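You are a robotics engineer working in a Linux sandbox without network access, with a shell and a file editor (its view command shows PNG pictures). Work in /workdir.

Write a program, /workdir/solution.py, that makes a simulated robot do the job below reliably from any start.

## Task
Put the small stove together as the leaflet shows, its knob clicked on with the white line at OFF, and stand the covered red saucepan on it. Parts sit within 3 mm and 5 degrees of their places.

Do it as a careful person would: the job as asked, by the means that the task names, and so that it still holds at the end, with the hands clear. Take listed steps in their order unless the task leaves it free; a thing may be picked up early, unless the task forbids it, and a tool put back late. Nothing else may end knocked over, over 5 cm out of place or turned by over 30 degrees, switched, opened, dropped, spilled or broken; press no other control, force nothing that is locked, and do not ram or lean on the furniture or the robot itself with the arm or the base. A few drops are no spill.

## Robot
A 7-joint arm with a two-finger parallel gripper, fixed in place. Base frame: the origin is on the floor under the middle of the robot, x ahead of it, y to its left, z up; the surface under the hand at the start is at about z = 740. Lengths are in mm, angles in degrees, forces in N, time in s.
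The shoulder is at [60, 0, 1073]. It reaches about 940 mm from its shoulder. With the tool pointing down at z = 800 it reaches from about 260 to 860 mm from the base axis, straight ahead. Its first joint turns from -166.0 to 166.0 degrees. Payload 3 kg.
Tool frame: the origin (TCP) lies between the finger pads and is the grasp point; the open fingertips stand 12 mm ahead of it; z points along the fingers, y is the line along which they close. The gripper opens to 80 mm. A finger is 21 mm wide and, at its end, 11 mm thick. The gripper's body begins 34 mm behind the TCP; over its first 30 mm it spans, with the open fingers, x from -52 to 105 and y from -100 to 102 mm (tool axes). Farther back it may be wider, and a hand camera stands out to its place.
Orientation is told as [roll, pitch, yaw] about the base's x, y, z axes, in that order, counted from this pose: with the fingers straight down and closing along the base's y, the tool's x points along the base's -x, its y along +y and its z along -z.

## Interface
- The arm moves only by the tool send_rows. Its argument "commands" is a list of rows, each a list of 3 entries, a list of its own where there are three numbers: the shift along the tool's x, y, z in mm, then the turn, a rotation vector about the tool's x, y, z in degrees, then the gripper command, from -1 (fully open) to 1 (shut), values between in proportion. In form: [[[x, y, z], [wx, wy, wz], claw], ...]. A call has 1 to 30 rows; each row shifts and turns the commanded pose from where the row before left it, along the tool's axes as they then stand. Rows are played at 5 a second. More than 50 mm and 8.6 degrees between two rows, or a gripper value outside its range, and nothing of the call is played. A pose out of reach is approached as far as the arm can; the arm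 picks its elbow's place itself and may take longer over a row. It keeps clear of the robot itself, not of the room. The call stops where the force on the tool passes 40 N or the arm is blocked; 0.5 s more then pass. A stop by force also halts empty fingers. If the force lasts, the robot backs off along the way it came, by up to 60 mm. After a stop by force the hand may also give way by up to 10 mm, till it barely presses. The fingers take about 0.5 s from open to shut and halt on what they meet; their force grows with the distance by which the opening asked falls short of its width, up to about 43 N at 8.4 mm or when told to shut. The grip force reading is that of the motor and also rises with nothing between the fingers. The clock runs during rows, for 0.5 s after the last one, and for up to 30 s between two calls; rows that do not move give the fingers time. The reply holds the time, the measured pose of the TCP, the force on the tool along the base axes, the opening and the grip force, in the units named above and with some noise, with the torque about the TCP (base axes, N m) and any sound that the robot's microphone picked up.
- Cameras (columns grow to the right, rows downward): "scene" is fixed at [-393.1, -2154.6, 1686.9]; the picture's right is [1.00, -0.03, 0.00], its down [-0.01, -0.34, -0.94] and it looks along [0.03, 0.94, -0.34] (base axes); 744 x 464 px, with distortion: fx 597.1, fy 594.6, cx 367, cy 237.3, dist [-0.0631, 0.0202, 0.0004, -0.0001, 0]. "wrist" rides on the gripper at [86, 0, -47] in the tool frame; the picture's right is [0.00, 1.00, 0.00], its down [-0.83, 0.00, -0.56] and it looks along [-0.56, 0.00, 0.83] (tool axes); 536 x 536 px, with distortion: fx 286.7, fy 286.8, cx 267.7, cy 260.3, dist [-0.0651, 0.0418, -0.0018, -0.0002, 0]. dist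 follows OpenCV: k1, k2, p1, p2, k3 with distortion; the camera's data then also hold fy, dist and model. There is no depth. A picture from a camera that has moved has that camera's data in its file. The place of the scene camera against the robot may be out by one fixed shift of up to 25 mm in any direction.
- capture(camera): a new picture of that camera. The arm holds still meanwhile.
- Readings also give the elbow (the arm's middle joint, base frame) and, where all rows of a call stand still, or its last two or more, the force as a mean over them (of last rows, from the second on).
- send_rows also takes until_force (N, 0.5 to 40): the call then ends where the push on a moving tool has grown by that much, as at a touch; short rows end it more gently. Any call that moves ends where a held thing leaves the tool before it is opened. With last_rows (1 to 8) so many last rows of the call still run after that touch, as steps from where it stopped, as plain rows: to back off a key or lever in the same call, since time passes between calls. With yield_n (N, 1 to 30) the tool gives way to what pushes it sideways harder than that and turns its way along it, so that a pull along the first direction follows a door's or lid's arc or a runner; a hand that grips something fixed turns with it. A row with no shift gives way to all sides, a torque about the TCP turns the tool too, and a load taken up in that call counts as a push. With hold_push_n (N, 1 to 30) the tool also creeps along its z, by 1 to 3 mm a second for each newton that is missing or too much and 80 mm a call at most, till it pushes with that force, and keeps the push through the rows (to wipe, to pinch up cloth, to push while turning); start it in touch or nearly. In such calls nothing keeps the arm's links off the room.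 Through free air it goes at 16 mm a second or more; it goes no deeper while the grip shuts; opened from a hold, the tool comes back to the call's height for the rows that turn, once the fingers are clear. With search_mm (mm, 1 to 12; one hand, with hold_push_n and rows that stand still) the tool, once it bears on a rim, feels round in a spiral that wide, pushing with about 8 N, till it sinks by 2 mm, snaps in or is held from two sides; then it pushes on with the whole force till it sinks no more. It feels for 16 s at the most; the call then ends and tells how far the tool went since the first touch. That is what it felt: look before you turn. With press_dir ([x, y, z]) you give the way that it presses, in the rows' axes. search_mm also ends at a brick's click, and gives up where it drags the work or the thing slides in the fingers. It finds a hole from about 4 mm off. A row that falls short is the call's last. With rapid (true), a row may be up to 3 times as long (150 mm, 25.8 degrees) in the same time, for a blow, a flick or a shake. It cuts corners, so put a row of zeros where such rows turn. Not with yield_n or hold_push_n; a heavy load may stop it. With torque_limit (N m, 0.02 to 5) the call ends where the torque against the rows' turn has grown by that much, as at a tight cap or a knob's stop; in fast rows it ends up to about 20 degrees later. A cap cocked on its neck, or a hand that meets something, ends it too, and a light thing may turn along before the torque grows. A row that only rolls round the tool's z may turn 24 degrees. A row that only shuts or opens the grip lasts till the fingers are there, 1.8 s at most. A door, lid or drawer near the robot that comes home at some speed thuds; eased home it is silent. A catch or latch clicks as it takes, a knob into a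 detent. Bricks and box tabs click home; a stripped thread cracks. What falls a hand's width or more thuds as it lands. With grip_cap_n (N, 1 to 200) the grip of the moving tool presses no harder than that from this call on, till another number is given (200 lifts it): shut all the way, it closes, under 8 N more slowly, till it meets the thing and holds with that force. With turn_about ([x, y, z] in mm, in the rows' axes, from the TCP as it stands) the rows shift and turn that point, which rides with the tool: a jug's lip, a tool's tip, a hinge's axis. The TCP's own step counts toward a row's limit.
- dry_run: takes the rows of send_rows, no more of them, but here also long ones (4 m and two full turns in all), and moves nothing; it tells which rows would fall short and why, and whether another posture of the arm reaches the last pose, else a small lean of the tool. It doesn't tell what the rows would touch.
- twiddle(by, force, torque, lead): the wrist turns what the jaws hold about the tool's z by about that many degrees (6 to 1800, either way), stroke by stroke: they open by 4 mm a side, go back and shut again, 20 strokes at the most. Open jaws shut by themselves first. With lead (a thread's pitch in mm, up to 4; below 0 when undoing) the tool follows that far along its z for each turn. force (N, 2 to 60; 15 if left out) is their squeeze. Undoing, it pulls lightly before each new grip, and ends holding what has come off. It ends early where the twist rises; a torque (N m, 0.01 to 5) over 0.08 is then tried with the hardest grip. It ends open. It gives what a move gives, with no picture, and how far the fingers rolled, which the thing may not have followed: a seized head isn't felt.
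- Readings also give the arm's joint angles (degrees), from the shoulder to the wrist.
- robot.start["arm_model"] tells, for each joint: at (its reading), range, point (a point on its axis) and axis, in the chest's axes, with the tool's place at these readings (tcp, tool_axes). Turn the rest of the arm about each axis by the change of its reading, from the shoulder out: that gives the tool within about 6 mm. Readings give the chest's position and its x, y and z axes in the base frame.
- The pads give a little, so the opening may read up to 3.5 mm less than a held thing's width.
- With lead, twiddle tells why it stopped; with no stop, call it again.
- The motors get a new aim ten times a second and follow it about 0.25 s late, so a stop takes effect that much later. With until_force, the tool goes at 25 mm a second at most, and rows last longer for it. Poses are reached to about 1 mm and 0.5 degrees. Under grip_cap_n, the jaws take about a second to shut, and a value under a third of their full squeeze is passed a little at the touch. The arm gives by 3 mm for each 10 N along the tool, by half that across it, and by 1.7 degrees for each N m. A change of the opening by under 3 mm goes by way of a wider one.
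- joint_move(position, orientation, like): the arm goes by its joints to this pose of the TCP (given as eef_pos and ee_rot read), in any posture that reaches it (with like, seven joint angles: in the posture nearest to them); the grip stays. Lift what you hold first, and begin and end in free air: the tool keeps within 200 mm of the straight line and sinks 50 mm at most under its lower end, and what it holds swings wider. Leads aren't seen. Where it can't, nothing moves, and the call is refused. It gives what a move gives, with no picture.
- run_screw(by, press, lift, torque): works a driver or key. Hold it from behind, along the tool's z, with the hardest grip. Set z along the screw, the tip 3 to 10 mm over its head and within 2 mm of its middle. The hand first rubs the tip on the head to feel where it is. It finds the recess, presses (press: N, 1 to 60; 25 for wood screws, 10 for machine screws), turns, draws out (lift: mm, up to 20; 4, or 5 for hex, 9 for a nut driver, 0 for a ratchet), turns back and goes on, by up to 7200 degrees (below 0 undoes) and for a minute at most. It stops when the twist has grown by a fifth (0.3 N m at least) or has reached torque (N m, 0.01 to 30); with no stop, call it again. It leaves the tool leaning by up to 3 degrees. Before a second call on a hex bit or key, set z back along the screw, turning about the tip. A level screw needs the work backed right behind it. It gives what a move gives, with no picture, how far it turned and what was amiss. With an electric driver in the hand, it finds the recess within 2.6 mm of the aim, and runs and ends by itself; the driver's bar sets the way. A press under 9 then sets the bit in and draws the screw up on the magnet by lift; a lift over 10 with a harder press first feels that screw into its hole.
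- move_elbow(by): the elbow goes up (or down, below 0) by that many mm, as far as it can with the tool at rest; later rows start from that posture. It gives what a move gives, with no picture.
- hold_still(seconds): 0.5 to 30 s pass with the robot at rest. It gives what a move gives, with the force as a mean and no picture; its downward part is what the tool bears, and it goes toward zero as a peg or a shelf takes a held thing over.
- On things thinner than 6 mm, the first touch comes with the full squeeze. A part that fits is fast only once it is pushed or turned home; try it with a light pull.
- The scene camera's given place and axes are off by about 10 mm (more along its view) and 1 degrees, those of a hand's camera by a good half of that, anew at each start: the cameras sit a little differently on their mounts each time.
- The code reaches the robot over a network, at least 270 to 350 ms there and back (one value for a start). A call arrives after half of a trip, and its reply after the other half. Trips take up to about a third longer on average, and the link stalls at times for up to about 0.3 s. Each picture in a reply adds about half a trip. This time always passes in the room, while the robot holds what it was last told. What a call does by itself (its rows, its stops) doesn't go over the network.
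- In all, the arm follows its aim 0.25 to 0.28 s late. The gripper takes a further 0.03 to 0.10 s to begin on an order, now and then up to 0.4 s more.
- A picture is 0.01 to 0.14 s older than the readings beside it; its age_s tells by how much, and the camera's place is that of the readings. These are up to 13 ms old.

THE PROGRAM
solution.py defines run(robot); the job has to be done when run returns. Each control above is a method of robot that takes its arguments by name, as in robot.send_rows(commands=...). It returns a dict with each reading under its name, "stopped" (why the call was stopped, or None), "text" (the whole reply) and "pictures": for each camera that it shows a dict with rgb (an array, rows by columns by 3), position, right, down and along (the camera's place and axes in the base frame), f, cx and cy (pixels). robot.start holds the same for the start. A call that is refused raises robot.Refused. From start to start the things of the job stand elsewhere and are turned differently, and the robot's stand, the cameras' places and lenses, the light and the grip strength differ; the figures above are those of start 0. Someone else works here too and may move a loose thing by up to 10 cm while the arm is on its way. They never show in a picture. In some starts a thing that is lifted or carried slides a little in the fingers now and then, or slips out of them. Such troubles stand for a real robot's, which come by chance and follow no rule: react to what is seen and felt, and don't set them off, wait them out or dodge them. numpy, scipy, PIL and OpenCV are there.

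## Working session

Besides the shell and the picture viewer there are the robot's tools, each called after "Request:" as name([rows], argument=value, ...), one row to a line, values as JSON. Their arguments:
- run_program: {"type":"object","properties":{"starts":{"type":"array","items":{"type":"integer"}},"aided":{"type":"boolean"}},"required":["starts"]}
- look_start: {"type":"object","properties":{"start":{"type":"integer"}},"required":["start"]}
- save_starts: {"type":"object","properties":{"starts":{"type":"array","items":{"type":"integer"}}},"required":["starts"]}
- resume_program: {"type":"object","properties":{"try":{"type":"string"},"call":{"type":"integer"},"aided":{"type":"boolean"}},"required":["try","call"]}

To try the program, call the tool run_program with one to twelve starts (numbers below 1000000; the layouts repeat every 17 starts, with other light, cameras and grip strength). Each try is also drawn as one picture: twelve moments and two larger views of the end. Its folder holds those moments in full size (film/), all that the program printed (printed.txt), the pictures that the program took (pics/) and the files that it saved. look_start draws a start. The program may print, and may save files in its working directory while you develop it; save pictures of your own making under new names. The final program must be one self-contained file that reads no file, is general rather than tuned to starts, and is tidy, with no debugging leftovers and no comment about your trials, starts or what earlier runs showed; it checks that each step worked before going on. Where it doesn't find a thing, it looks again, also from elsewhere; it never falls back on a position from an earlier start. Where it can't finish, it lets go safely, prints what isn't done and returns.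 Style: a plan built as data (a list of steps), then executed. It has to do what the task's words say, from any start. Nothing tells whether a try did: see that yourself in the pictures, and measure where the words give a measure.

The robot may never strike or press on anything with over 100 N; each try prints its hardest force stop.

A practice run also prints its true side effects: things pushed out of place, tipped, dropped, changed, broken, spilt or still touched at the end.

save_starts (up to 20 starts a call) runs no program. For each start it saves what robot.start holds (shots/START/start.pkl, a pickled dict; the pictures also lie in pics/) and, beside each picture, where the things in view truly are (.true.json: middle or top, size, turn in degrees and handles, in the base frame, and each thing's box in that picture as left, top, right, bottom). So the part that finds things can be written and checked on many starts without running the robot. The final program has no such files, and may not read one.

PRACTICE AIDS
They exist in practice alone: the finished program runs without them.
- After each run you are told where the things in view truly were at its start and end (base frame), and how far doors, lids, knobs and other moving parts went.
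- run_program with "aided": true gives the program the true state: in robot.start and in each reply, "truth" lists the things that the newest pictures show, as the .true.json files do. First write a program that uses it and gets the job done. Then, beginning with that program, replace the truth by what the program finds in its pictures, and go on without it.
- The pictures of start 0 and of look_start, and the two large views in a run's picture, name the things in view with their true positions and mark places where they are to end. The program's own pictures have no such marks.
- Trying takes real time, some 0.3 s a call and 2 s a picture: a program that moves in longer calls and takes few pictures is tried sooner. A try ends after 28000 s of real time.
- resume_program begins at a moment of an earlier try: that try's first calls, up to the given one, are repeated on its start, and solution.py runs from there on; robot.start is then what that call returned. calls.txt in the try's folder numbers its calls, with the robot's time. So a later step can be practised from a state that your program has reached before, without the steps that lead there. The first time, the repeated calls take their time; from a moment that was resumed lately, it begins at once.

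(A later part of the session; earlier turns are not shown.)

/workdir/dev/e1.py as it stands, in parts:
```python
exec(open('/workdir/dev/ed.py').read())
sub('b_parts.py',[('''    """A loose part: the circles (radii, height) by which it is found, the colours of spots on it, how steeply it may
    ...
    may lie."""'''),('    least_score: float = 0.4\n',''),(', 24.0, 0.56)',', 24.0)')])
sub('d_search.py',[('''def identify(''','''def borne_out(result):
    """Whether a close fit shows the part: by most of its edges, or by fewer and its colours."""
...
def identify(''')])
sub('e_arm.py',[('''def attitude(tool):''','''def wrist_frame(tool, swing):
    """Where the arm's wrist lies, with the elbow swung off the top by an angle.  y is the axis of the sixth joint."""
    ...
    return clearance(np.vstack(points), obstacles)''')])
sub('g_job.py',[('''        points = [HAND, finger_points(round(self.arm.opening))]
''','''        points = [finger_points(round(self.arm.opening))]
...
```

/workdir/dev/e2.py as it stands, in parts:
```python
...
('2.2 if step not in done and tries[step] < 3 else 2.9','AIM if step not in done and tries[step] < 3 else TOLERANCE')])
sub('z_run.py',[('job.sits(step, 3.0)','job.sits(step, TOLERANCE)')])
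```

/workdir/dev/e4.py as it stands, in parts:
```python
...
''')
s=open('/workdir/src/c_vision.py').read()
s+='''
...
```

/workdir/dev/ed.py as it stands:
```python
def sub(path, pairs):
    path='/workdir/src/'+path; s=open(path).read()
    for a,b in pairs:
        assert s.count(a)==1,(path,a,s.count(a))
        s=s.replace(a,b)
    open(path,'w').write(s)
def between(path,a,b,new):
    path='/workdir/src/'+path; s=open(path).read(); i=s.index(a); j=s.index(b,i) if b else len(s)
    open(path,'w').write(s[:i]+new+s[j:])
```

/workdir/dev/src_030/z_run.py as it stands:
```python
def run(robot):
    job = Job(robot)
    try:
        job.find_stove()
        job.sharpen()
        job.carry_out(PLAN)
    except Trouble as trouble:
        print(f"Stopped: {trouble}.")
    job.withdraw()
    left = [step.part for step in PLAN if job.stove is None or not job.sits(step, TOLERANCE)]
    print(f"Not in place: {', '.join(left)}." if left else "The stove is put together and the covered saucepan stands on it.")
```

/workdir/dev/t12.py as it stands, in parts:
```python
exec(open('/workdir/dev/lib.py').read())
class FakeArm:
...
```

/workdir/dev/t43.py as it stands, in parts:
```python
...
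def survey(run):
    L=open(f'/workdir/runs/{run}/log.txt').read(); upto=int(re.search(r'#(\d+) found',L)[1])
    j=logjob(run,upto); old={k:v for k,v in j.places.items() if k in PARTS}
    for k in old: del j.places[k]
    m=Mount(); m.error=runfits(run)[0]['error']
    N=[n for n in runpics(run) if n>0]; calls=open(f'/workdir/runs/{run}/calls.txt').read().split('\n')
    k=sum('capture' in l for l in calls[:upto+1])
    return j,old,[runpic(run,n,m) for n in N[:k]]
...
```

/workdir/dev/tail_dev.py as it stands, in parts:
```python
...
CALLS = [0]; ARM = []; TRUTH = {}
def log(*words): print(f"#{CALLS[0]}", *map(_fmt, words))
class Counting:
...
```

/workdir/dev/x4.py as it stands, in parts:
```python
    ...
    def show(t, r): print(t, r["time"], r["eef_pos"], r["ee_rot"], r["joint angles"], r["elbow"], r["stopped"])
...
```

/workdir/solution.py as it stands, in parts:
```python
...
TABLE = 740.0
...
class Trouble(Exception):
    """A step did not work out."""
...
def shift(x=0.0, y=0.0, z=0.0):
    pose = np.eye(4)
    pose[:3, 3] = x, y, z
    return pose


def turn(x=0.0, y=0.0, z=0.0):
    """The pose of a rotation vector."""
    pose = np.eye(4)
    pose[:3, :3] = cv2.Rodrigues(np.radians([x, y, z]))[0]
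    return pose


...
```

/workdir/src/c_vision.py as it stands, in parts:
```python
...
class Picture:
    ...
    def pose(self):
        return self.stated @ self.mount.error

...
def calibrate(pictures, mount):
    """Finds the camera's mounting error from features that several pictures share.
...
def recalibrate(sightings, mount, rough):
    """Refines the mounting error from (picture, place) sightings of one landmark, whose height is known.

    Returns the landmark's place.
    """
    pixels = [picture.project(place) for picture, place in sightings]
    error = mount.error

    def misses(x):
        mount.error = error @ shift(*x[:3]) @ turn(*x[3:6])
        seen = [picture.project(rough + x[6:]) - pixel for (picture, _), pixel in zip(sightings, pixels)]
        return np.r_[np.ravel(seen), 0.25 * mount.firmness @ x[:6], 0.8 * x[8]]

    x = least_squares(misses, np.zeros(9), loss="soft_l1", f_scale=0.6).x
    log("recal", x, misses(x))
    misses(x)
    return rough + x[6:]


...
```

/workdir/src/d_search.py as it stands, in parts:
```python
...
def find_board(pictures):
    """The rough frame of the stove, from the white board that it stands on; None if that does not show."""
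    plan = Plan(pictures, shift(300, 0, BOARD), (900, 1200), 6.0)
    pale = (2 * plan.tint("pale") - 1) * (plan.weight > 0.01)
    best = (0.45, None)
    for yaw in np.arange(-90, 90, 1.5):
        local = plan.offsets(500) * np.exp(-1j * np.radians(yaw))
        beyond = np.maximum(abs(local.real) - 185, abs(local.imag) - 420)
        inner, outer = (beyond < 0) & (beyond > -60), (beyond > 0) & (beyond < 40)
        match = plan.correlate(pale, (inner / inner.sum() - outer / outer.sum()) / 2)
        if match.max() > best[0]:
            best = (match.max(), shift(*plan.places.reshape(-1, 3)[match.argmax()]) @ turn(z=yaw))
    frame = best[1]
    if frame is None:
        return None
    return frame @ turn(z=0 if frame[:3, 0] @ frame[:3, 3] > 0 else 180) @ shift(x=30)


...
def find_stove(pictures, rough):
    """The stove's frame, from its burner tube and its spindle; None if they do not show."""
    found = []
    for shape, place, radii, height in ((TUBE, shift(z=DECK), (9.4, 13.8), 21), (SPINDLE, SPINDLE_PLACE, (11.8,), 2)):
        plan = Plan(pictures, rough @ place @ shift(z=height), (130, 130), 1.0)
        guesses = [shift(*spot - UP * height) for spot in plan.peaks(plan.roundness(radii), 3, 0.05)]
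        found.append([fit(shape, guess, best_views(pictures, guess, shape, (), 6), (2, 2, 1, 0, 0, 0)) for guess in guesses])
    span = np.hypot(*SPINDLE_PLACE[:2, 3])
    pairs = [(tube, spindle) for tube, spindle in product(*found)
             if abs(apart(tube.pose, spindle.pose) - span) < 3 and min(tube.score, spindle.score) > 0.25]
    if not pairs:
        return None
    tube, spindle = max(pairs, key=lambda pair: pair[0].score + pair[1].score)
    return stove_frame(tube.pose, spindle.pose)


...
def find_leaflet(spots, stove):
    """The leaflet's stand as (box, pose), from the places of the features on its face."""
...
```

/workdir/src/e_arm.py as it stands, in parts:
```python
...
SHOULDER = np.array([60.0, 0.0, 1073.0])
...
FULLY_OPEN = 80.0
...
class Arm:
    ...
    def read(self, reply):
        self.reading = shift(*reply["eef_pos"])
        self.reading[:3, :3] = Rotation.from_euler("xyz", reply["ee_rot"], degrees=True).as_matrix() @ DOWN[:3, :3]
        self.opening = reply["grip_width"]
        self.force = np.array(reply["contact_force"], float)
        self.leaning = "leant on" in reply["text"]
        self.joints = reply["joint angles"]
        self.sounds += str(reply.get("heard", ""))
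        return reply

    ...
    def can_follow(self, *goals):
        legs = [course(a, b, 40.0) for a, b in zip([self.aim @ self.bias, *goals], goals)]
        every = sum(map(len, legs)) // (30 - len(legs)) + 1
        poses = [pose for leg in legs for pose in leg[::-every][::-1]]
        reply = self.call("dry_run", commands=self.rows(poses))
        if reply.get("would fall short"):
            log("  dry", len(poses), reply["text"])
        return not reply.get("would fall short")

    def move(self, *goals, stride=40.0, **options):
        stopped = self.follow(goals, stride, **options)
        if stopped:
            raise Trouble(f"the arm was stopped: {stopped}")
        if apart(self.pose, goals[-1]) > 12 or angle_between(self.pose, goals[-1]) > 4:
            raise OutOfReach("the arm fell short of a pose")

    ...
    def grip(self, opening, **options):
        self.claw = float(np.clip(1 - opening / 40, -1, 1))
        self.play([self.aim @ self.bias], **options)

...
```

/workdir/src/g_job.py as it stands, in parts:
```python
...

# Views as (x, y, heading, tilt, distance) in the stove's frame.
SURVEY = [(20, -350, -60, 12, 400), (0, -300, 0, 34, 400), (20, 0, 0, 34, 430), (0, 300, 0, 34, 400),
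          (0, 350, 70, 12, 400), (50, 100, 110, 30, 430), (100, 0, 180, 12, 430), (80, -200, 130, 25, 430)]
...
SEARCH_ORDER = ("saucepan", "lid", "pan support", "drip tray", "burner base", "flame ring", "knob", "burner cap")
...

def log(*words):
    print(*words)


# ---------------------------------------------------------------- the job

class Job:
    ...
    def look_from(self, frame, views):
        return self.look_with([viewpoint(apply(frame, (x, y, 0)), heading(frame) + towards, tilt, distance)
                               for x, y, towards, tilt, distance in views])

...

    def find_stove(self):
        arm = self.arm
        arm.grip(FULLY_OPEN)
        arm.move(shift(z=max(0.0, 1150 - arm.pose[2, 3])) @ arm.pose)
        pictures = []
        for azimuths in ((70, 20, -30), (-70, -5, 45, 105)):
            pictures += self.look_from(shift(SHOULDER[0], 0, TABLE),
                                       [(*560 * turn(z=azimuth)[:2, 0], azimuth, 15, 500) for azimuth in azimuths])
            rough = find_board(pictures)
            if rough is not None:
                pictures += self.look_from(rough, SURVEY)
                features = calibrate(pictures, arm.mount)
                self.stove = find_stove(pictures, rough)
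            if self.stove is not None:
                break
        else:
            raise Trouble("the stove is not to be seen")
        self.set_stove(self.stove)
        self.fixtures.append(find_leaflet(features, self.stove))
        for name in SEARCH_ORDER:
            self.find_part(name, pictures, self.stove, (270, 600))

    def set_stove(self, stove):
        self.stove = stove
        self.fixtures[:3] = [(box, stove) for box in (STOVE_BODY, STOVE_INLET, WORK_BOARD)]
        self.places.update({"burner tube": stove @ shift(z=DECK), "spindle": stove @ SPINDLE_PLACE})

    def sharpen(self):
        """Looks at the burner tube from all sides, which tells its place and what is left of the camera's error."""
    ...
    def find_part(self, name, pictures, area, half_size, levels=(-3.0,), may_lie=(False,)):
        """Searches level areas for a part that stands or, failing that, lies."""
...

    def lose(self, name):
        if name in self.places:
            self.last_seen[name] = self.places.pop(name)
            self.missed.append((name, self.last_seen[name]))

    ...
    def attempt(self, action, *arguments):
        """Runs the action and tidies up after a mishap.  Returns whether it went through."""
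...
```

View /workdir/pics/a.png

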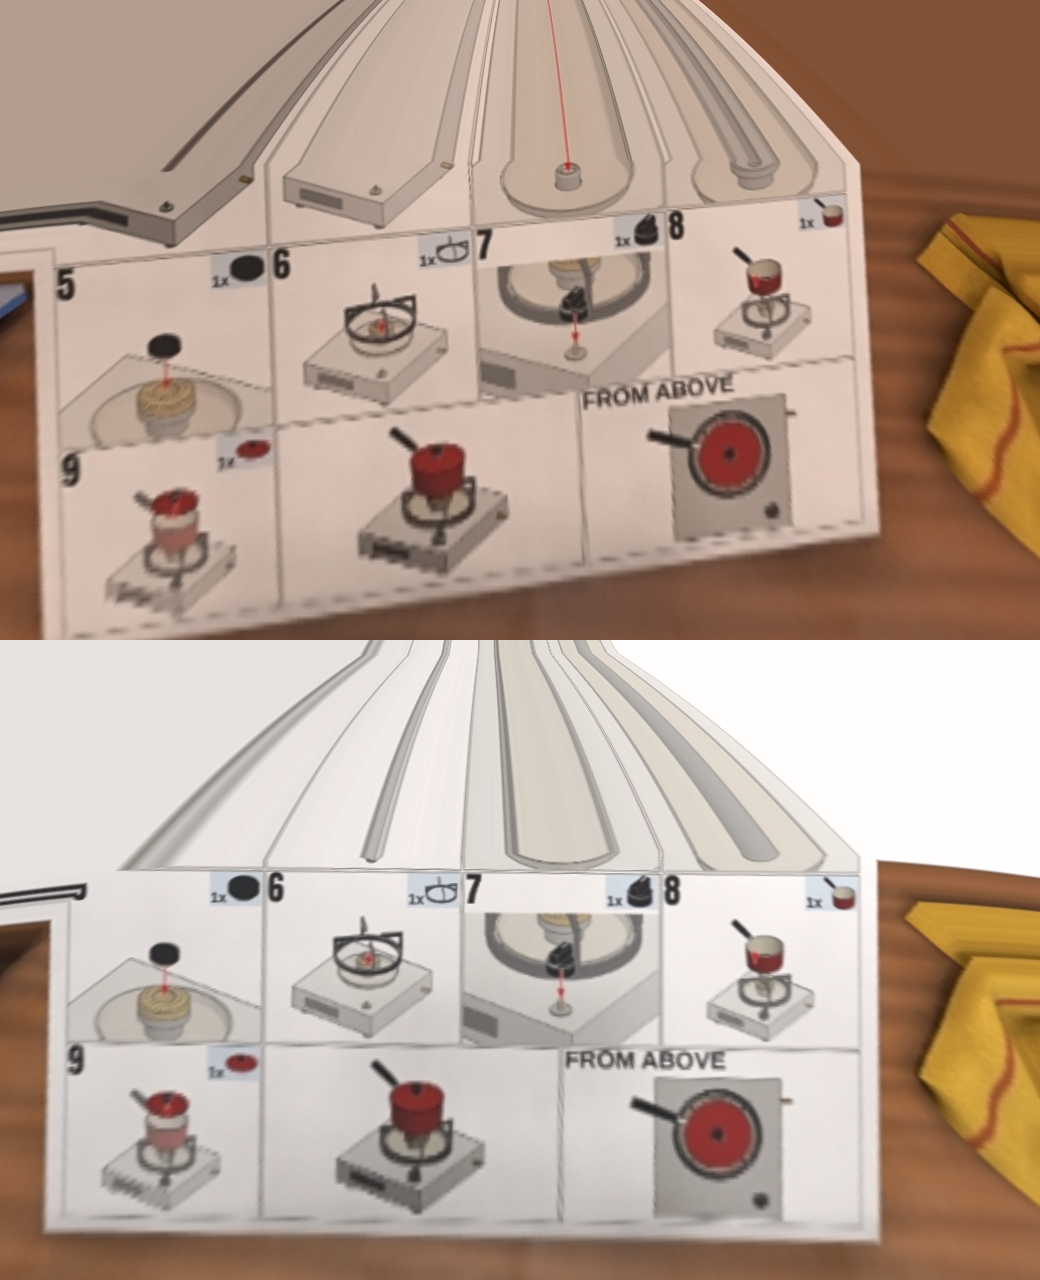

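```bash
cd /workdir; python3 - <<'E'
exec(open('dev/ed.py').read())
between('g_job.py','    def find_stove(self):','    def set_stove(','''    def survey(self):
        """Finds the stove and the parts, looking further round each time that it fails."""
        self.arm.grip(FULLY_OPEN)
        self.arm.move(shift(z=max(0.0, 1150 - self.arm.pose[2, 3])) @ self.arm.pose)
        for count in range(3, len(AZIMUTHS) + 1, 2):
            if self.attempt(self.find_things, AZIMUTHS[:count]):
                return
        raise Trouble("the stove is not to be seen")

    def find_things(self, azimuths):
        pictures = self.look_from(shift(SHOULDER[0], 0, TABLE),
                                  [(*560 * turn(z=azimuth)[:2, 0], azimuth, 15, 500) for azimuth in azimuths])
        rough = find_board(pictures)
        pictures += self.look_from(rough, SURVEY)
        features = calibrate(pictures, self.arm.mount)
        self.fixtures, self.places = [], {}
        self.set_stove(find_stove(pictures, rough))
        self.fixtures.append(find_leaflet(features, self.stove))
        for name in SEARCH_ORDER:
            self.find_part(name, pictures, self.stove, (270, 600))
        self.sharpen()

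''')
sub('g_job.py',[
("# Views as (x, y,","# Directions from the robot in which to look for the stove.\nAZIMUTHS = (70, 20, -30, -70, -5, 45, 105)\n# Views as (x, y,"),
('''    def lose(self, name):
        if name in self.places:''','''    def lose(self, name):
        if name in self.places and name not in self.snapped:'''),
('''def log(*words):
    print(*words)


''',''),
])
sub('z_run.py',[("        job.find_stove()\n        job.sharpen()\n","        job.survey()\n")])
sub('d_search.py',[
("from the white board that it stands on; None if that does not show.","from the white board that it stands on."),
('''    if frame is None:
        return None
''','''    if frame is None:
        raise Trouble("the stove's board does not show")
'''),
("from its burner tube and its spindle; None if they do not show.","from its burner tube and its spindle."),
('''    if not pairs:
        return None
''','''    if not pairs:
        raise Trouble("the burner tube and the spindle do not show")
'''),
])
sub('c_vision.py',[('''    log("recal", x, misses(x))
    misses(x)
''','''    log("recal", x, misses(x))
    mount.error = error @ shift(*x[:3]) @ turn(*x[3:6])
''')])
sub('e_arm.py',[('''        if reply.get("would fall short"):
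            log("  dry", len(poses), reply["text"])
''','''        log("  dry", len(poses), reply["text"]) if reply.get("would fall short") else None
'''),
('''        self.force = np.array(reply["contact_force"], float)
''','''        log(); self.force = np.array(reply["contact_force"], float)
''')])
s=open('dev/full.py').read().replace("def log(*words):\n","def log(*words):\n    if not words: return\n"); open('dev/full.py','w').write(s)
s=open('dev/tail_dev.py').read().replace('def log(*words): print(','def log(*words): words and print('); open('dev/tail_dev.py','w').write(s)
s=open('dev/lib.py').read(); open('dev/lib.py','w').write("log=lambda *w: None\n"+s)
E
sed -n 1,6p dev/full.py > dev/logf.py
cat > dev/mk.sh <<'E'
#!/bin/bash
# usage: dev/mk.sh [experiment file]
cd /workdir
if [ -n "$1" ]; then cat src/[a-z]_*.py dev/tail_dev.py "$@" > solution.py; else cat src/[a-z]_*.py | grep -vE '^\s*log\(' > solution.py; fi
python3 -m py_compile solution.py && echo ok
E
dev/mk.sh; wc solution.py; grep -n "log" solution.py; python3 -m pyflakes solution.py 2>&1 | head; awk 'length>120{print FILENAME": "FNR": "length}' solution.py | wc -l; awk 'length>120{print FNR": "$0}' solution.py
grep -h -A12 "STEP knob" runs/03[05]*/log.txt runs/02[6-9]*/log.txt >/dev/null; for r in runs/02[6-9]* runs/03[05]*; do awk '/STEP/{p=($3=="knob")} p&&/seated/{print $NF}' $r/log.txt; done | tr '\n' ' '
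```

```text
ok
 1843 10807 88622 solution.py
python3.13: No module named pyflakes
30
160:         cv2.fillPoly(section, [np.round((self.profile + [0, self.MARGIN]) / self.CELL * 16).astype(np.int32)], 1, shift=4)
303:           ("black", np.vstack([apply(turn(z=yaw), strip((36, 0, 64), (84, 0, 64))) for yaw in (0, 90, 180, 270)]))), 6.0),
583:             trials = best[RANDOM.integers(len(best), size=count)] + RANDOM.normal(size=(count, 6)) * spread * scale * size
701:         found.append([fit(shape, guess, best_views(pictures, guess, shape, (), 6), (2, 2, 1, 0, 0, 0)) for guess in guesses])
732:     """How well the part's groups of coloured spots show, the worst above all.  A line is judged against its two sides."""
764:     """Whether a close fit shows the part.  A share of a short outline is soon met by chance, so there colour counts too."""
802:     plan = Plan(pictures, area @ shift(z=height), half_size, 1.5, [screen for screen in screens if isinstance(screen[0], Box)])
814:         results += identify_fallen(part, guess[:3, 3], views, screens) if lies else [identify(part, guess, views, screens)]
875:     return bearing([tool[:3, 2] @ outward, -tool[2, 2]]) - bearing([wrist @ outward, -wrist[2]]) - forearm_dip(stretch(tool))
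1032:     drum([(y, np.sqrt((53 if y > 0 else 51) ** 2 - max(0, abs(y) - 60) ** 2)) for y in range(-105, 106, 10)], 32) - UP * 77])
1076:     return max(0.0, (length - 680) / 20, 2 * (length - 706), (330 - radius) / 10) + roll ** 4 + 0.1 * roll + max(0.0, -5 - bend)
1088:     """The tool's pose in a part's frame, the way out of it, the width that it holds and the opening with which it comes.
1110:     """Grasps whose pads reach down to a spot, turned about the upright through it and tilted about their closing line."""
1111:     return [Grasp(base @ shift(*spot) @ turn(z=yaw) @ shift(z=FINGERTIP / np.cos(np.radians(tilt))) @ turn(y=tilt) @ DOWN,
1152:         base = turn(z=yaw) @ shift(z=height - 0.45 * width * abs(np.sin(np.radians(roll)))) @ turn(x=roll) @ shift(along, across)
1167:     return [grasp_of(*differential_evolution(tightness, [(yaw, yaw + 90), *bounds], popsize=10, maxiter=35, polish=False,
1172:     """Grasps across a small part that has fallen over.  They lean towards its top, so that the hand can turn it back up.
1182:         tool = shift(*middle + UP * lift) @ turn(z=towards) @ turn(y=tilt) @ shift(z=FINGERTIP - 5) @ turn(z=facing) @ DOWN
1281:             routes.append([shift(z=height - end[2, 3]) @ end for end in (start, goal) if height > end[2, 3] + 5] + [goal])
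1426:         return any(np.hypot(*(place - self.places[post])[:2, 3]) < reach for post, reach in (("burner tube", 40), ("spindle", 15)))
1446:             result = max(examine(part, level, pictures, (1.5, 1.5, 0.2 if loose else 1, 0, 0, 4), screens), result, key=merit)
1487:             return min(STOVE_BODY.distance(apply(inverse(self.stove), spot[:3, 3])), *gaps, 130) - 0.02 * stretch(spot @ DOWN)
1510:                            + 1.5 * (np.linalg.norm(wrist_of(tool) - wrist_of(failed)) < 25) for failed in self.failed_grasps)
1517:             return 0.0 if reachable(grasp.tool(place, HOVER)) and way_room(grasp, place, others) > LEAST_ROOM else np.inf
1575:             doubtful = SHAPES[name] is KNOB or fit(SHAPES[name], expected, pictures[-1:], spread, screens).score < GOOD_MATCH
1664:         If it comes down on the top of its spindle, the hand feels for that.  If it sticks half way, the hand turns it a little.
1674:                     self.held = (name, replace(grasp, pose=inverse(shift(z=self.height_over(place)) @ place) @ arm.pose))
1716:         place = self.choose_place([tipped(name, place, grasp, angle) for place in self.free_places(name) for angle in angles])
1813:             done = {step for step in plan if self.sits(step, AIM if step not in done and tries[step] < 3 else TOLERANCE)}
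1843:     print(f"Not in place: {', '.join(left)}." if left else "The stove is put together and the covered saucepan stands on it.")
-0.0) 0.8) 2.3) -0.9) 0.5) 1.0) -0.7) -0.2) 0.5) -0.8) -0.0) -0.1) 0.7) 0.1) 2.7) 1.4) -1.7) 0.6) -1.9) 0.6) -0.0) 0.1) 
```

```bash
cd /workdir; cat dev/mk.sh; wc -l src/*; dev/mk.sh; awk 'length>120{print FNR": "$0}' solution.py
```

```text
#!/bin/bash
# usage: dev/mk.sh [experiment file]
cd /workdir
if [ -n "$1" ]; then cat src/[a-z]_*.py dev/tail_dev.py "$@" > solution.py; else cat src/[a-z]_*.py | grep -vE '^\s*log\(' > solution.py; fi
python3 -m py_compile solution.py && echo ok
  222 src/a_geometry.py
   89 src/b_parts.py
  305 src/c_vision.py
  202 src/d_search.py
  203 src/e_arm.py
  175 src/f_planning.py
  658 src/g_job.py
   12 src/z_run.py
 1866 total
ok
160:         cv2.fillPoly(section, [np.round((self.profile + [0, self.MARGIN]) / self.CELL * 16).astype(np.int32)], 1, shift=4)
303:           ("black", np.vstack([apply(turn(z=yaw), strip((36, 0, 64), (84, 0, 64))) for yaw in (0, 90, 180, 270)]))), 6.0),
583:             trials = best[RANDOM.integers(len(best), size=count)] + RANDOM.normal(size=(count, 6)) * spread * scale * size
701:         found.append([fit(shape, guess, best_views(pictures, guess, shape, (), 6), (2, 2, 1, 0, 0, 0)) for guess in guesses])
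732:     """How well the part's groups of coloured spots show, the worst above all.  A line is judged against its two sides."""
764:     """Whether a close fit shows the part.  A share of a short outline is soon met by chance, so there colour counts too."""
802:     plan = Plan(pictures, area @ shift(z=height), half_size, 1.5, [screen for screen in screens if isinstance(screen[0], Box)])
814:         results += identify_fallen(part, guess[:3, 3], views, screens) if lies else [identify(part, guess, views, screens)]
875:     return bearing([tool[:3, 2] @ outward, -tool[2, 2]]) - bearing([wrist @ outward, -wrist[2]]) - forearm_dip(stretch(tool))
1032:     drum([(y, np.sqrt((53 if y > 0 else 51) ** 2 - max(0, abs(y) - 60) ** 2)) for y in range(-105, 106, 10)], 32) - UP * 77])
1076:     return max(0.0, (length - 680) / 20, 2 * (length - 706), (330 - radius) / 10) + roll ** 4 + 0.1 * roll + max(0.0, -5 - bend)
1088:     """The tool's pose in a part's frame, the way out of it, the width that it holds and the opening with which it comes.
1110:     """Grasps whose pads reach down to a spot, turned about the upright through it and tilted about their closing line."""
1111:     return [Grasp(base @ shift(*spot) @ turn(z=yaw) @ shift(z=FINGERTIP / np.cos(np.radians(tilt))) @ turn(y=tilt) @ DOWN,
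1152:         base = turn(z=yaw) @ shift(z=height - 0.45 * width * abs(np.sin(np.radians(roll)))) @ turn(x=roll) @ shift(along, across)
1167:     return [grasp_of(*differential_evolution(tightness, [(yaw, yaw + 90), *bounds], popsize=10, maxiter=35, polish=False,
1172:     """Grasps across a small part that has fallen over.  They lean towards its top, so that the hand can turn it back up.
1182:         tool = shift(*middle + UP * lift) @ turn(z=towards) @ turn(y=tilt) @ shift(z=FINGERTIP - 5) @ turn(z=facing) @ DOWN
1281:             routes.append([shift(z=height - end[2, 3]) @ end for end in (start, goal) if height > end[2, 3] + 5] + [goal])
1426:         return any(np.hypot(*(place - self.places[post])[:2, 3]) < reach for post, reach in (("burner tube", 40), ("spindle", 15)))
1446:             result = max(examine(part, level, pictures, (1.5, 1.5, 0.2 if loose else 1, 0, 0, 4), screens), result, key=merit)
1487:             return min(STOVE_BODY.distance(apply(inverse(self.stove), spot[:3, 3])), *gaps, 130) - 0.02 * stretch(spot @ DOWN)
1510:                            + 1.5 * (np.linalg.norm(wrist_of(tool) - wrist_of(failed)) < 25) for failed in self.failed_grasps)
1517:             return 0.0 if reachable(grasp.tool(place, HOVER)) and way_room(grasp, place, others) > LEAST_ROOM else np.inf
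1575:             doubtful = SHAPES[name] is KNOB or fit(SHAPES[name], expected, pictures[-1:], spread, screens).score < GOOD_MATCH
1664:         If it comes down on the top of its spindle, the hand feels for that.  If it sticks half way, the hand turns it a little.
1674:                     self.held = (name, replace(grasp, pose=inverse(shift(z=self.height_over(place)) @ place) @ arm.pose))
1716:         place = self.choose_place([tipped(name, place, grasp, angle) for place in self.free_places(name) for angle in angles])
1813:             done = {step for step in plan if self.sits(step, AIM if step not in done and tries[step] < 3 else TOLERANCE)}
1843:     print(f"Not in place: {', '.join(left)}." if left else "The stove is put together and the covered saucepan stands on it.")
```

```bash
cd /workdir; cat src/a_geometry.py src/b_parts.py
```

```text
"""Assembles the tea burner of the leaflet and stands the covered saucepan on it.

Lengths are in mm, angles in degrees, forces in N.  A pose is a 4 x 4 matrix.
The frame of a part has its origin under its middle and z along its axis.
"""
from collections import Counter
from contextlib import suppress
from copy import copy
from dataclasses import dataclass, replace
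from functools import cache
from heapq import heappop, heappush
from itertools import combinations, islice, product

import cv2
import numpy as np
from scipy.optimize import differential_evolution, least_squares
from scipy.spatial.transform import Rotation

TABLE = 740.0
BOARD = TABLE + 6.0
UP = np.array([0.0, 0.0, 1.0])


class Trouble(Exception):
    """A step did not work out."""


class OutOfReach(Trouble):
    """The hand did not get to a pose, though nothing stopped it."""


# ---------------------------------------------------------------- poses

def shift(x=0.0, y=0.0, z=0.0):
    pose = np.eye(4)
    pose[:3, 3] = x, y, z
    return pose


def turn(x=0.0, y=0.0, z=0.0):
    """The pose of a rotation vector."""
    pose = np.eye(4)
    pose[:3, :3] = cv2.Rodrigues(np.radians([x, y, z]))[0]
    return pose


def rotation_vector(pose):
    return Rotation.from_matrix(pose[:3, :3]).as_rotvec(degrees=True)


def inverse(pose):
    return np.linalg.inv(pose)


def apply(pose, points):
    return np.asarray(points, float) @ pose[:3, :3].T + pose[:3, 3]


def unit(vectors):
    return vectors / (np.linalg.norm(vectors, axis=-1, keepdims=True) + 1e-12)


def wrap(angle, period=360.0):
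    return (angle + period / 2) % period - period / 2


def bearing(vector):
    return np.degrees(np.arctan2(vector[1], vector[0]))


def heading(pose):
    return bearing(pose[:3, 0])


def lean(pose):
    return np.degrees(np.arccos(np.clip(pose[2, 2], -1, 1)))


def tumbled(pose):
    return lean(pose) > 40


def upright(pose):
    return shift(*pose[:3, 3]) @ turn(z=heading(pose))


def apart(a, b):
    return np.linalg.norm(a[:3, 3] - b[:3, 3])


def angle_between(a, b):
    return np.linalg.norm(rotation_vector(inverse(a) @ b))


def around(count):
    """Unit vectors, evenly spread round the z axis."""
    angles = np.arange(count) * 2 * np.pi / count
    return np.c_[np.cos(angles), np.sin(angles), np.zeros(count)]


# ---------------------------------------------------------------- shapes

class Box:
    def __init__(self, x, y, z, yaw=0.0):
        self.frame = turn(z=yaw)
        self.low, self.high = np.array([x, y, z], float).T

    def corners(self):
        return apply(self.frame, list(product(*zip(self.low, self.high))))

    def edges(self):
        corners = self.corners()
        return [(corners[i], corners[j]) for i, j in combinations(range(8), 2) if i ^ j in (1, 2, 4)]

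    def distance(self, points):
        excess = self.excess(points)
        return np.linalg.norm(np.maximum(excess, 0), axis=0) + np.minimum(excess.max(0), 0)

    def excess(self, points):
        """How far the points lie beyond the box, one row for each of its axes."""
        local = self.frame[:3, :3].T @ points.reshape(-1, 3).T
        return np.maximum(self.low[:, None] - local, local - self.high[:, None]).reshape(3, *points.shape[:-1])

    def hides(self, points, eye):
        """Which of the points the box hides from the eye."""
        start, way = self.frame[:3, :3].T @ points.T, self.frame[:3, :3].T @ (eye - points).T + 1e-9
        a, b = (self.low[:, None] + 1 - start) / way, (self.high[:, None] - 1 - start) / way
        return np.minimum(a, b).max(0).clip(0) < np.maximum(a, b).min(0).clip(None, 1)

    def surface(self, step):
        ticks = [np.linspace(a, b, int((b - a) / step) + 2) for a, b in zip(self.low, self.high)]
        grid = np.array(list(product(*ticks)))
        return apply(self.frame, grid[((grid == self.low) | (grid == self.high)).any(1)])


class Shape:
    """A turned profile of (radius, height) corners and boxes, with the edges that show in a picture.

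    circles are (radius, height), walls pairs of those, beads (radius, height, radius of the rounding), lines pairs of
    points, rods pairs of (point, radius).
    It looks the same after a turn by its period (0 if it is round).  A rounded shape shows its silhouette only.
    Lines of sight through a thin one are checked more finely.
    """
    CELL = 0.25
    MARGIN = 40.0

    def __init__(self, profile, circles=(), walls=(), beads=(), boxes=(), lines=(), rods=(), period=0.0, rounded=False,
                 thin=False):
        self.profile = np.array(profile, float)
        self.beads = [(*circle, 0.0) for circle in circles] + list(beads)
        self.walls, self.boxes, self.lines, self.rods = walls, boxes, lines, rods
        self.period, self.rounded = period, rounded
        self.stages = np.linspace(0, 1, 400 if thin else 70) ** 1.3
        self.radius, self.height = self.profile.max(0)
        corners = np.vstack([[self.radius, 0, self.height]] + [box.corners() for box in boxes])
        self.span = np.hypot(corners[:, 0], corners[:, 1]).max()
        self.top = corners[:, 2].max()
        size = np.array([self.height + 2 * self.MARGIN, self.radius + self.MARGIN]) / self.CELL
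        section = np.zeros(size.astype(int), np.uint8)
        cv2.fillPoly(section, [np.round((self.profile + [0, self.MARGIN]) / self.CELL * 16).astype(np.int32)], 1, shift=4)
        outside, inside = (cv2.distanceTransform(mask, cv2.DIST_L2, 5) for mask in (1 - section, section))
        self.gaps = (outside - inside) * self.CELL

    def profile_distance(self, points):
        rows, columns = self.gaps.shape
        column = np.hypot(points[..., 0], points[..., 1]) / self.CELL + 0.5
        row = (points[..., 2] + self.MARGIN) / self.CELL + 0.5
        return self.gaps[row.clip(0, rows - 1).astype(int), column.clip(0, columns - 1).astype(int)]

    def distance(self, points):
        return np.min([self.profile_distance(points)] + [box.distance(points) for box in self.boxes], axis=0)

    def contains(self, points):
        inside = self.profile_distance(points) < -0.4
        for box in self.boxes:
            inside |= box.excess(points).max(0) < -0.3
        return inside

    @cache
    def surface(self, step):
        rims = [around(int(6.3 * radius / step) + 4) * radius + UP * height for radius, height in self.profile]
        return np.vstack(rims + [box.surface(step) for box in self.boxes])

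    def hides(self, points, eye):
        """Which of the points the shape hides from the eye (all in the shape's frame)."""
        sight = unit(eye - points)
        middle, size = UP * self.top / 2, np.hypot(self.span, self.top / 2)
        nearest = np.maximum(((middle - points) * sight).sum(1), 0)[:, None]
        hidden = np.linalg.norm(points + nearest * sight - middle, axis=1) < size
        if hidden.any():
            first = np.maximum(nearest - size, 1.2)
            depths = (first + (nearest + size - first) * self.stages)[hidden]
            hidden[hidden] = self.contains(points[hidden, None] + depths[..., None] * sight[hidden, None]).any(1)
        return hidden

    def outline(self, eye, step):
        """Points on the edges seen from the eye, and the directions of the edges there."""
        points, ways, lines = [], [], list(self.lines)
        for radius, height, rounding in self.beads:
            rim = around(int(np.clip(6.3 * radius / step, 16, 120)))
            core, way = rim * radius + UP * height, np.cross(UP, rim)
            for side in {rounding, -rounding}:
                points.append(core + side * unit(np.cross(way, eye - core)))
                ways.append(way)
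        for (r0, z0), (r1, z1) in self.walls:
            cosine = (r0 + (r1 - r0) / (z1 - z0) * (eye[2] - z0)) / max(np.hypot(*eye[:2]), 1e-6)
            if abs(cosine) < 0.9:
                for side in (1, -1):
                    out = turn(z=bearing(eye) + side * np.degrees(np.arccos(cosine)))[:3, 0]
                    lines.append((out * r0 + UP * z0, out * r1 + UP * z1))
        for (start, r0), (end, r1) in self.rods:
            out = unit(np.cross(np.subtract(end, start), eye - start))
            lines += [(start + side * r0 * out, end + side * r1 * out) for side in (1, -1)]
        for start, end in np.array(lines, float):
            count = int(np.clip(np.linalg.norm(end - start) / step, 2, 40))
            points.append(start + (np.arange(count)[:, None] + 1) / (count + 1) * (end - start))
            ways.append(np.tile(unit(end - start), (count, 1)))
        points, ways = np.vstack(points), np.vstack(ways)
        seen = ~self.hides(points, eye)
        if self.rounded:
            seen &= ~self.hides(points, 2 * points - eye)
        return points[seen], ways[seen]


# ---------------------------------------------------------------- the things of the job

def turned(profile, edges, walls, **more):
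    """A shape whose visible circles and walls are given by the numbers of its profile's corners."""
    return Shape(profile, [profile[i] for i in edges], [(profile[i], profile[i + 1]) for i in walls], **more)


def edges_of(boxes, shortest, above=0.0):
    return [(a, b) for box in boxes for a, b in box.edges()
            if np.linalg.norm(b - a) > shortest and max(a[2], b[2]) > above]


# The stove's frame lies on the board under the burner tube, x to the stove's back.
DECK = 75.0
SPINDLE_PLACE = shift(-123.0, -82.0, DECK)
STOVE_BODY = Box((-155, 105), (-120, 120), (0, DECK))
STOVE_INLET = Box((58, 72), (-141, -120), (35, 55))
WORK_BOARD = Box((-215, 155), (-420, 420), (-6, 0))

TUBE = turned([(0, 0), (13.8, 0), (13.8, 19.5), (11.8, 22), (9.4, 22), (9.4, 14), (0, 14)], (1, 2, 3, 4), (1,))
SPINDLE = turned([(0, 0), (11.8, 0), (11.8, 2.2), (2.8, 2.2), (2.8, 13.5), (0, 14)], (1, 2, 3), (3,))
TRAY = turned([(15, 0), (70, 0), (76, 14), (73.4, 14), (67.7, 3), (15, 3)], (2, 3, 4, 5), ())
BASE = turned([(14.8, 0), (21, 0), (21, 20), (29, 20), (29, 30), (25.3, 30), (24.6, 23), (7.8, 23), (7.8, 19),
               (14.8, 19)], range(8), (1, 3))
RING = turned([(13, 0), (23.5, 0), (23.5, 6), (29, 6), (29, 16.2), (22.8, 20.1), (13, 19.2)], range(1, 7), (1, 3))
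CAP = turned([(0, 0), (10.7, 0), (10.7, 5.4), (16.2, 5.4), (16.2, 13.9), (14.8, 15.2), (0, 16)], (1, 3, 4, 5), (1, 3),
             rounded=True)

SUPPORT_BARS = [Box(x, (-2.2, 2.2), z, yaw) for yaw in (0, 90, 180, 270)
                for x, z in (((32.4, 86.4), (54.8, 64)), ((79.4, 86.4), (12, 54.8)))]
SUPPORT = turned([(77.9, 0), (84.9, 0), (84.9, 12), (77.9, 12)], (0, 1, 2, 3), (), period=90,
                 boxes=SUPPORT_BARS, lines=edges_of(SUPPORT_BARS, 6))

KNOB_RIDGE = Box((-14.4, 14.4), (-4.9, 4.9), (14, 28))
KNOB_LINE = Box((0.3, 14.6), (-1.45, 1.45), (28.3, 28.4))
KNOB = turned([(0, 0), (15.8, 0.6), (15.8, 14.3), (0, 14.3)], (1, 2), (1,), period=360, boxes=[KNOB_RIDGE],
              lines=edges_of([KNOB_RIDGE], 2, above=20) + edges_of([KNOB_LINE], 2, above=28.35))

PAN = Shape([(0, 0), (55.5, 0), (57.6, 5), (61.7, 70), (60.9, 70.8), (60, 70), (56, 8), (53.7, 4.4), (0, 4.4)],
            circles=[(53.7, 4.4)], walls=[((58.15, 5.4), (61.9, 67.4))], beads=[(53.25, 2.9, 4.0), (60.9, 70, 1.1)],
            boxes=[Box((62, 177), (-5, 5), (63, 69))], rods=[(((82, 0, 61.4), 8.0), ((170, 0, 71.9), 9.6))], period=360,
            thin=True)
LID = turned([(0, 0), (57, 0), (57, 7), (64, 7), (64, 9), (35, 17), (6, 20), (6, 25), (12.6, 25), (12.6, 35.3),
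              (11, 36.6), (0, 37)], (4, 8, 9), (8,))


def patch(radii, height):
    return np.vstack([around(16) * radius + UP * height for radius in radii])


def strip(start, end):
    return np.linspace(start, end, 12)


def lying(*leans):
    """The ways in which a part lies upside down, or on its side at these leans."""
    return [turn(x=180)] + [turn(z=yaw) @ turn(x=angle) for angle in leans for yaw in range(0, 360, 30)]


@dataclass(eq=False)
class Part:
    """A loose part: the circles (radii, height) by which it is found, the colours of spots on it, how steeply it
    may stand, and the ways in which it may come to lie after a fall."""
    name: str
    shape: Shape
    rims: tuple
    colours: tuple
    steepest: float = 18.0
    rests: list = ()


PARTS = {part.name: part for part in (
    Part("drip tray", TRAY, ((76, 73.4), 14), (("pale", patch((25, 45, 60), 3)),), 6.0),
    Part("burner base", BASE, ((29, 25.3, 7.8), 29), (("grey", patch((12, 17, 27), 28)),), rests=lying(68)),
    Part("flame ring", RING, ((29, 13), 17), (("brass", patch((16, 21, 26), 19)),), rests=lying(90)),
    Part("burner cap", CAP, ((16.3,), 14), (("black", patch((4, 8, 13), 15.5)),), 24.0, lying(90)),
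    Part("pan support", SUPPORT, ((77.9, 84.9), 9),
         (("black", patch((80.5, 82.5), 12)),
          ("black", np.vstack([apply(turn(z=yaw), strip((36, 0, 64), (84, 0, 64))) for yaw in (0, 90, 180, 270)]))), 6.0),
    Part("knob", KNOB, ((15.8,), 11),
         (("black", patch((10, 13), 14)), ("line", strip((3, 0, 28.4), (12, 0, 28.4))),
          ("black", strip((-12, 0, 28.3), (-3, 0, 28.3)))), rests=lying(90, 128)),
    Part("saucepan", PAN, ((62, 59.8), 69.5),
         (("pale", patch((15, 30, 45), 69.5)), ("black", strip((90, 0, 62), (170, 0, 72)))), 4.0),
    Part("lid", LID, ((64,), 9), (("red", patch((25, 40, 55), 15)), ("black", patch((4, 8), 37))), 6.0),
)}
SHAPES = {"burner tube": TUBE, "spindle": SPINDLE, **{name: part.shape for name, part in PARTS.items()}}
```

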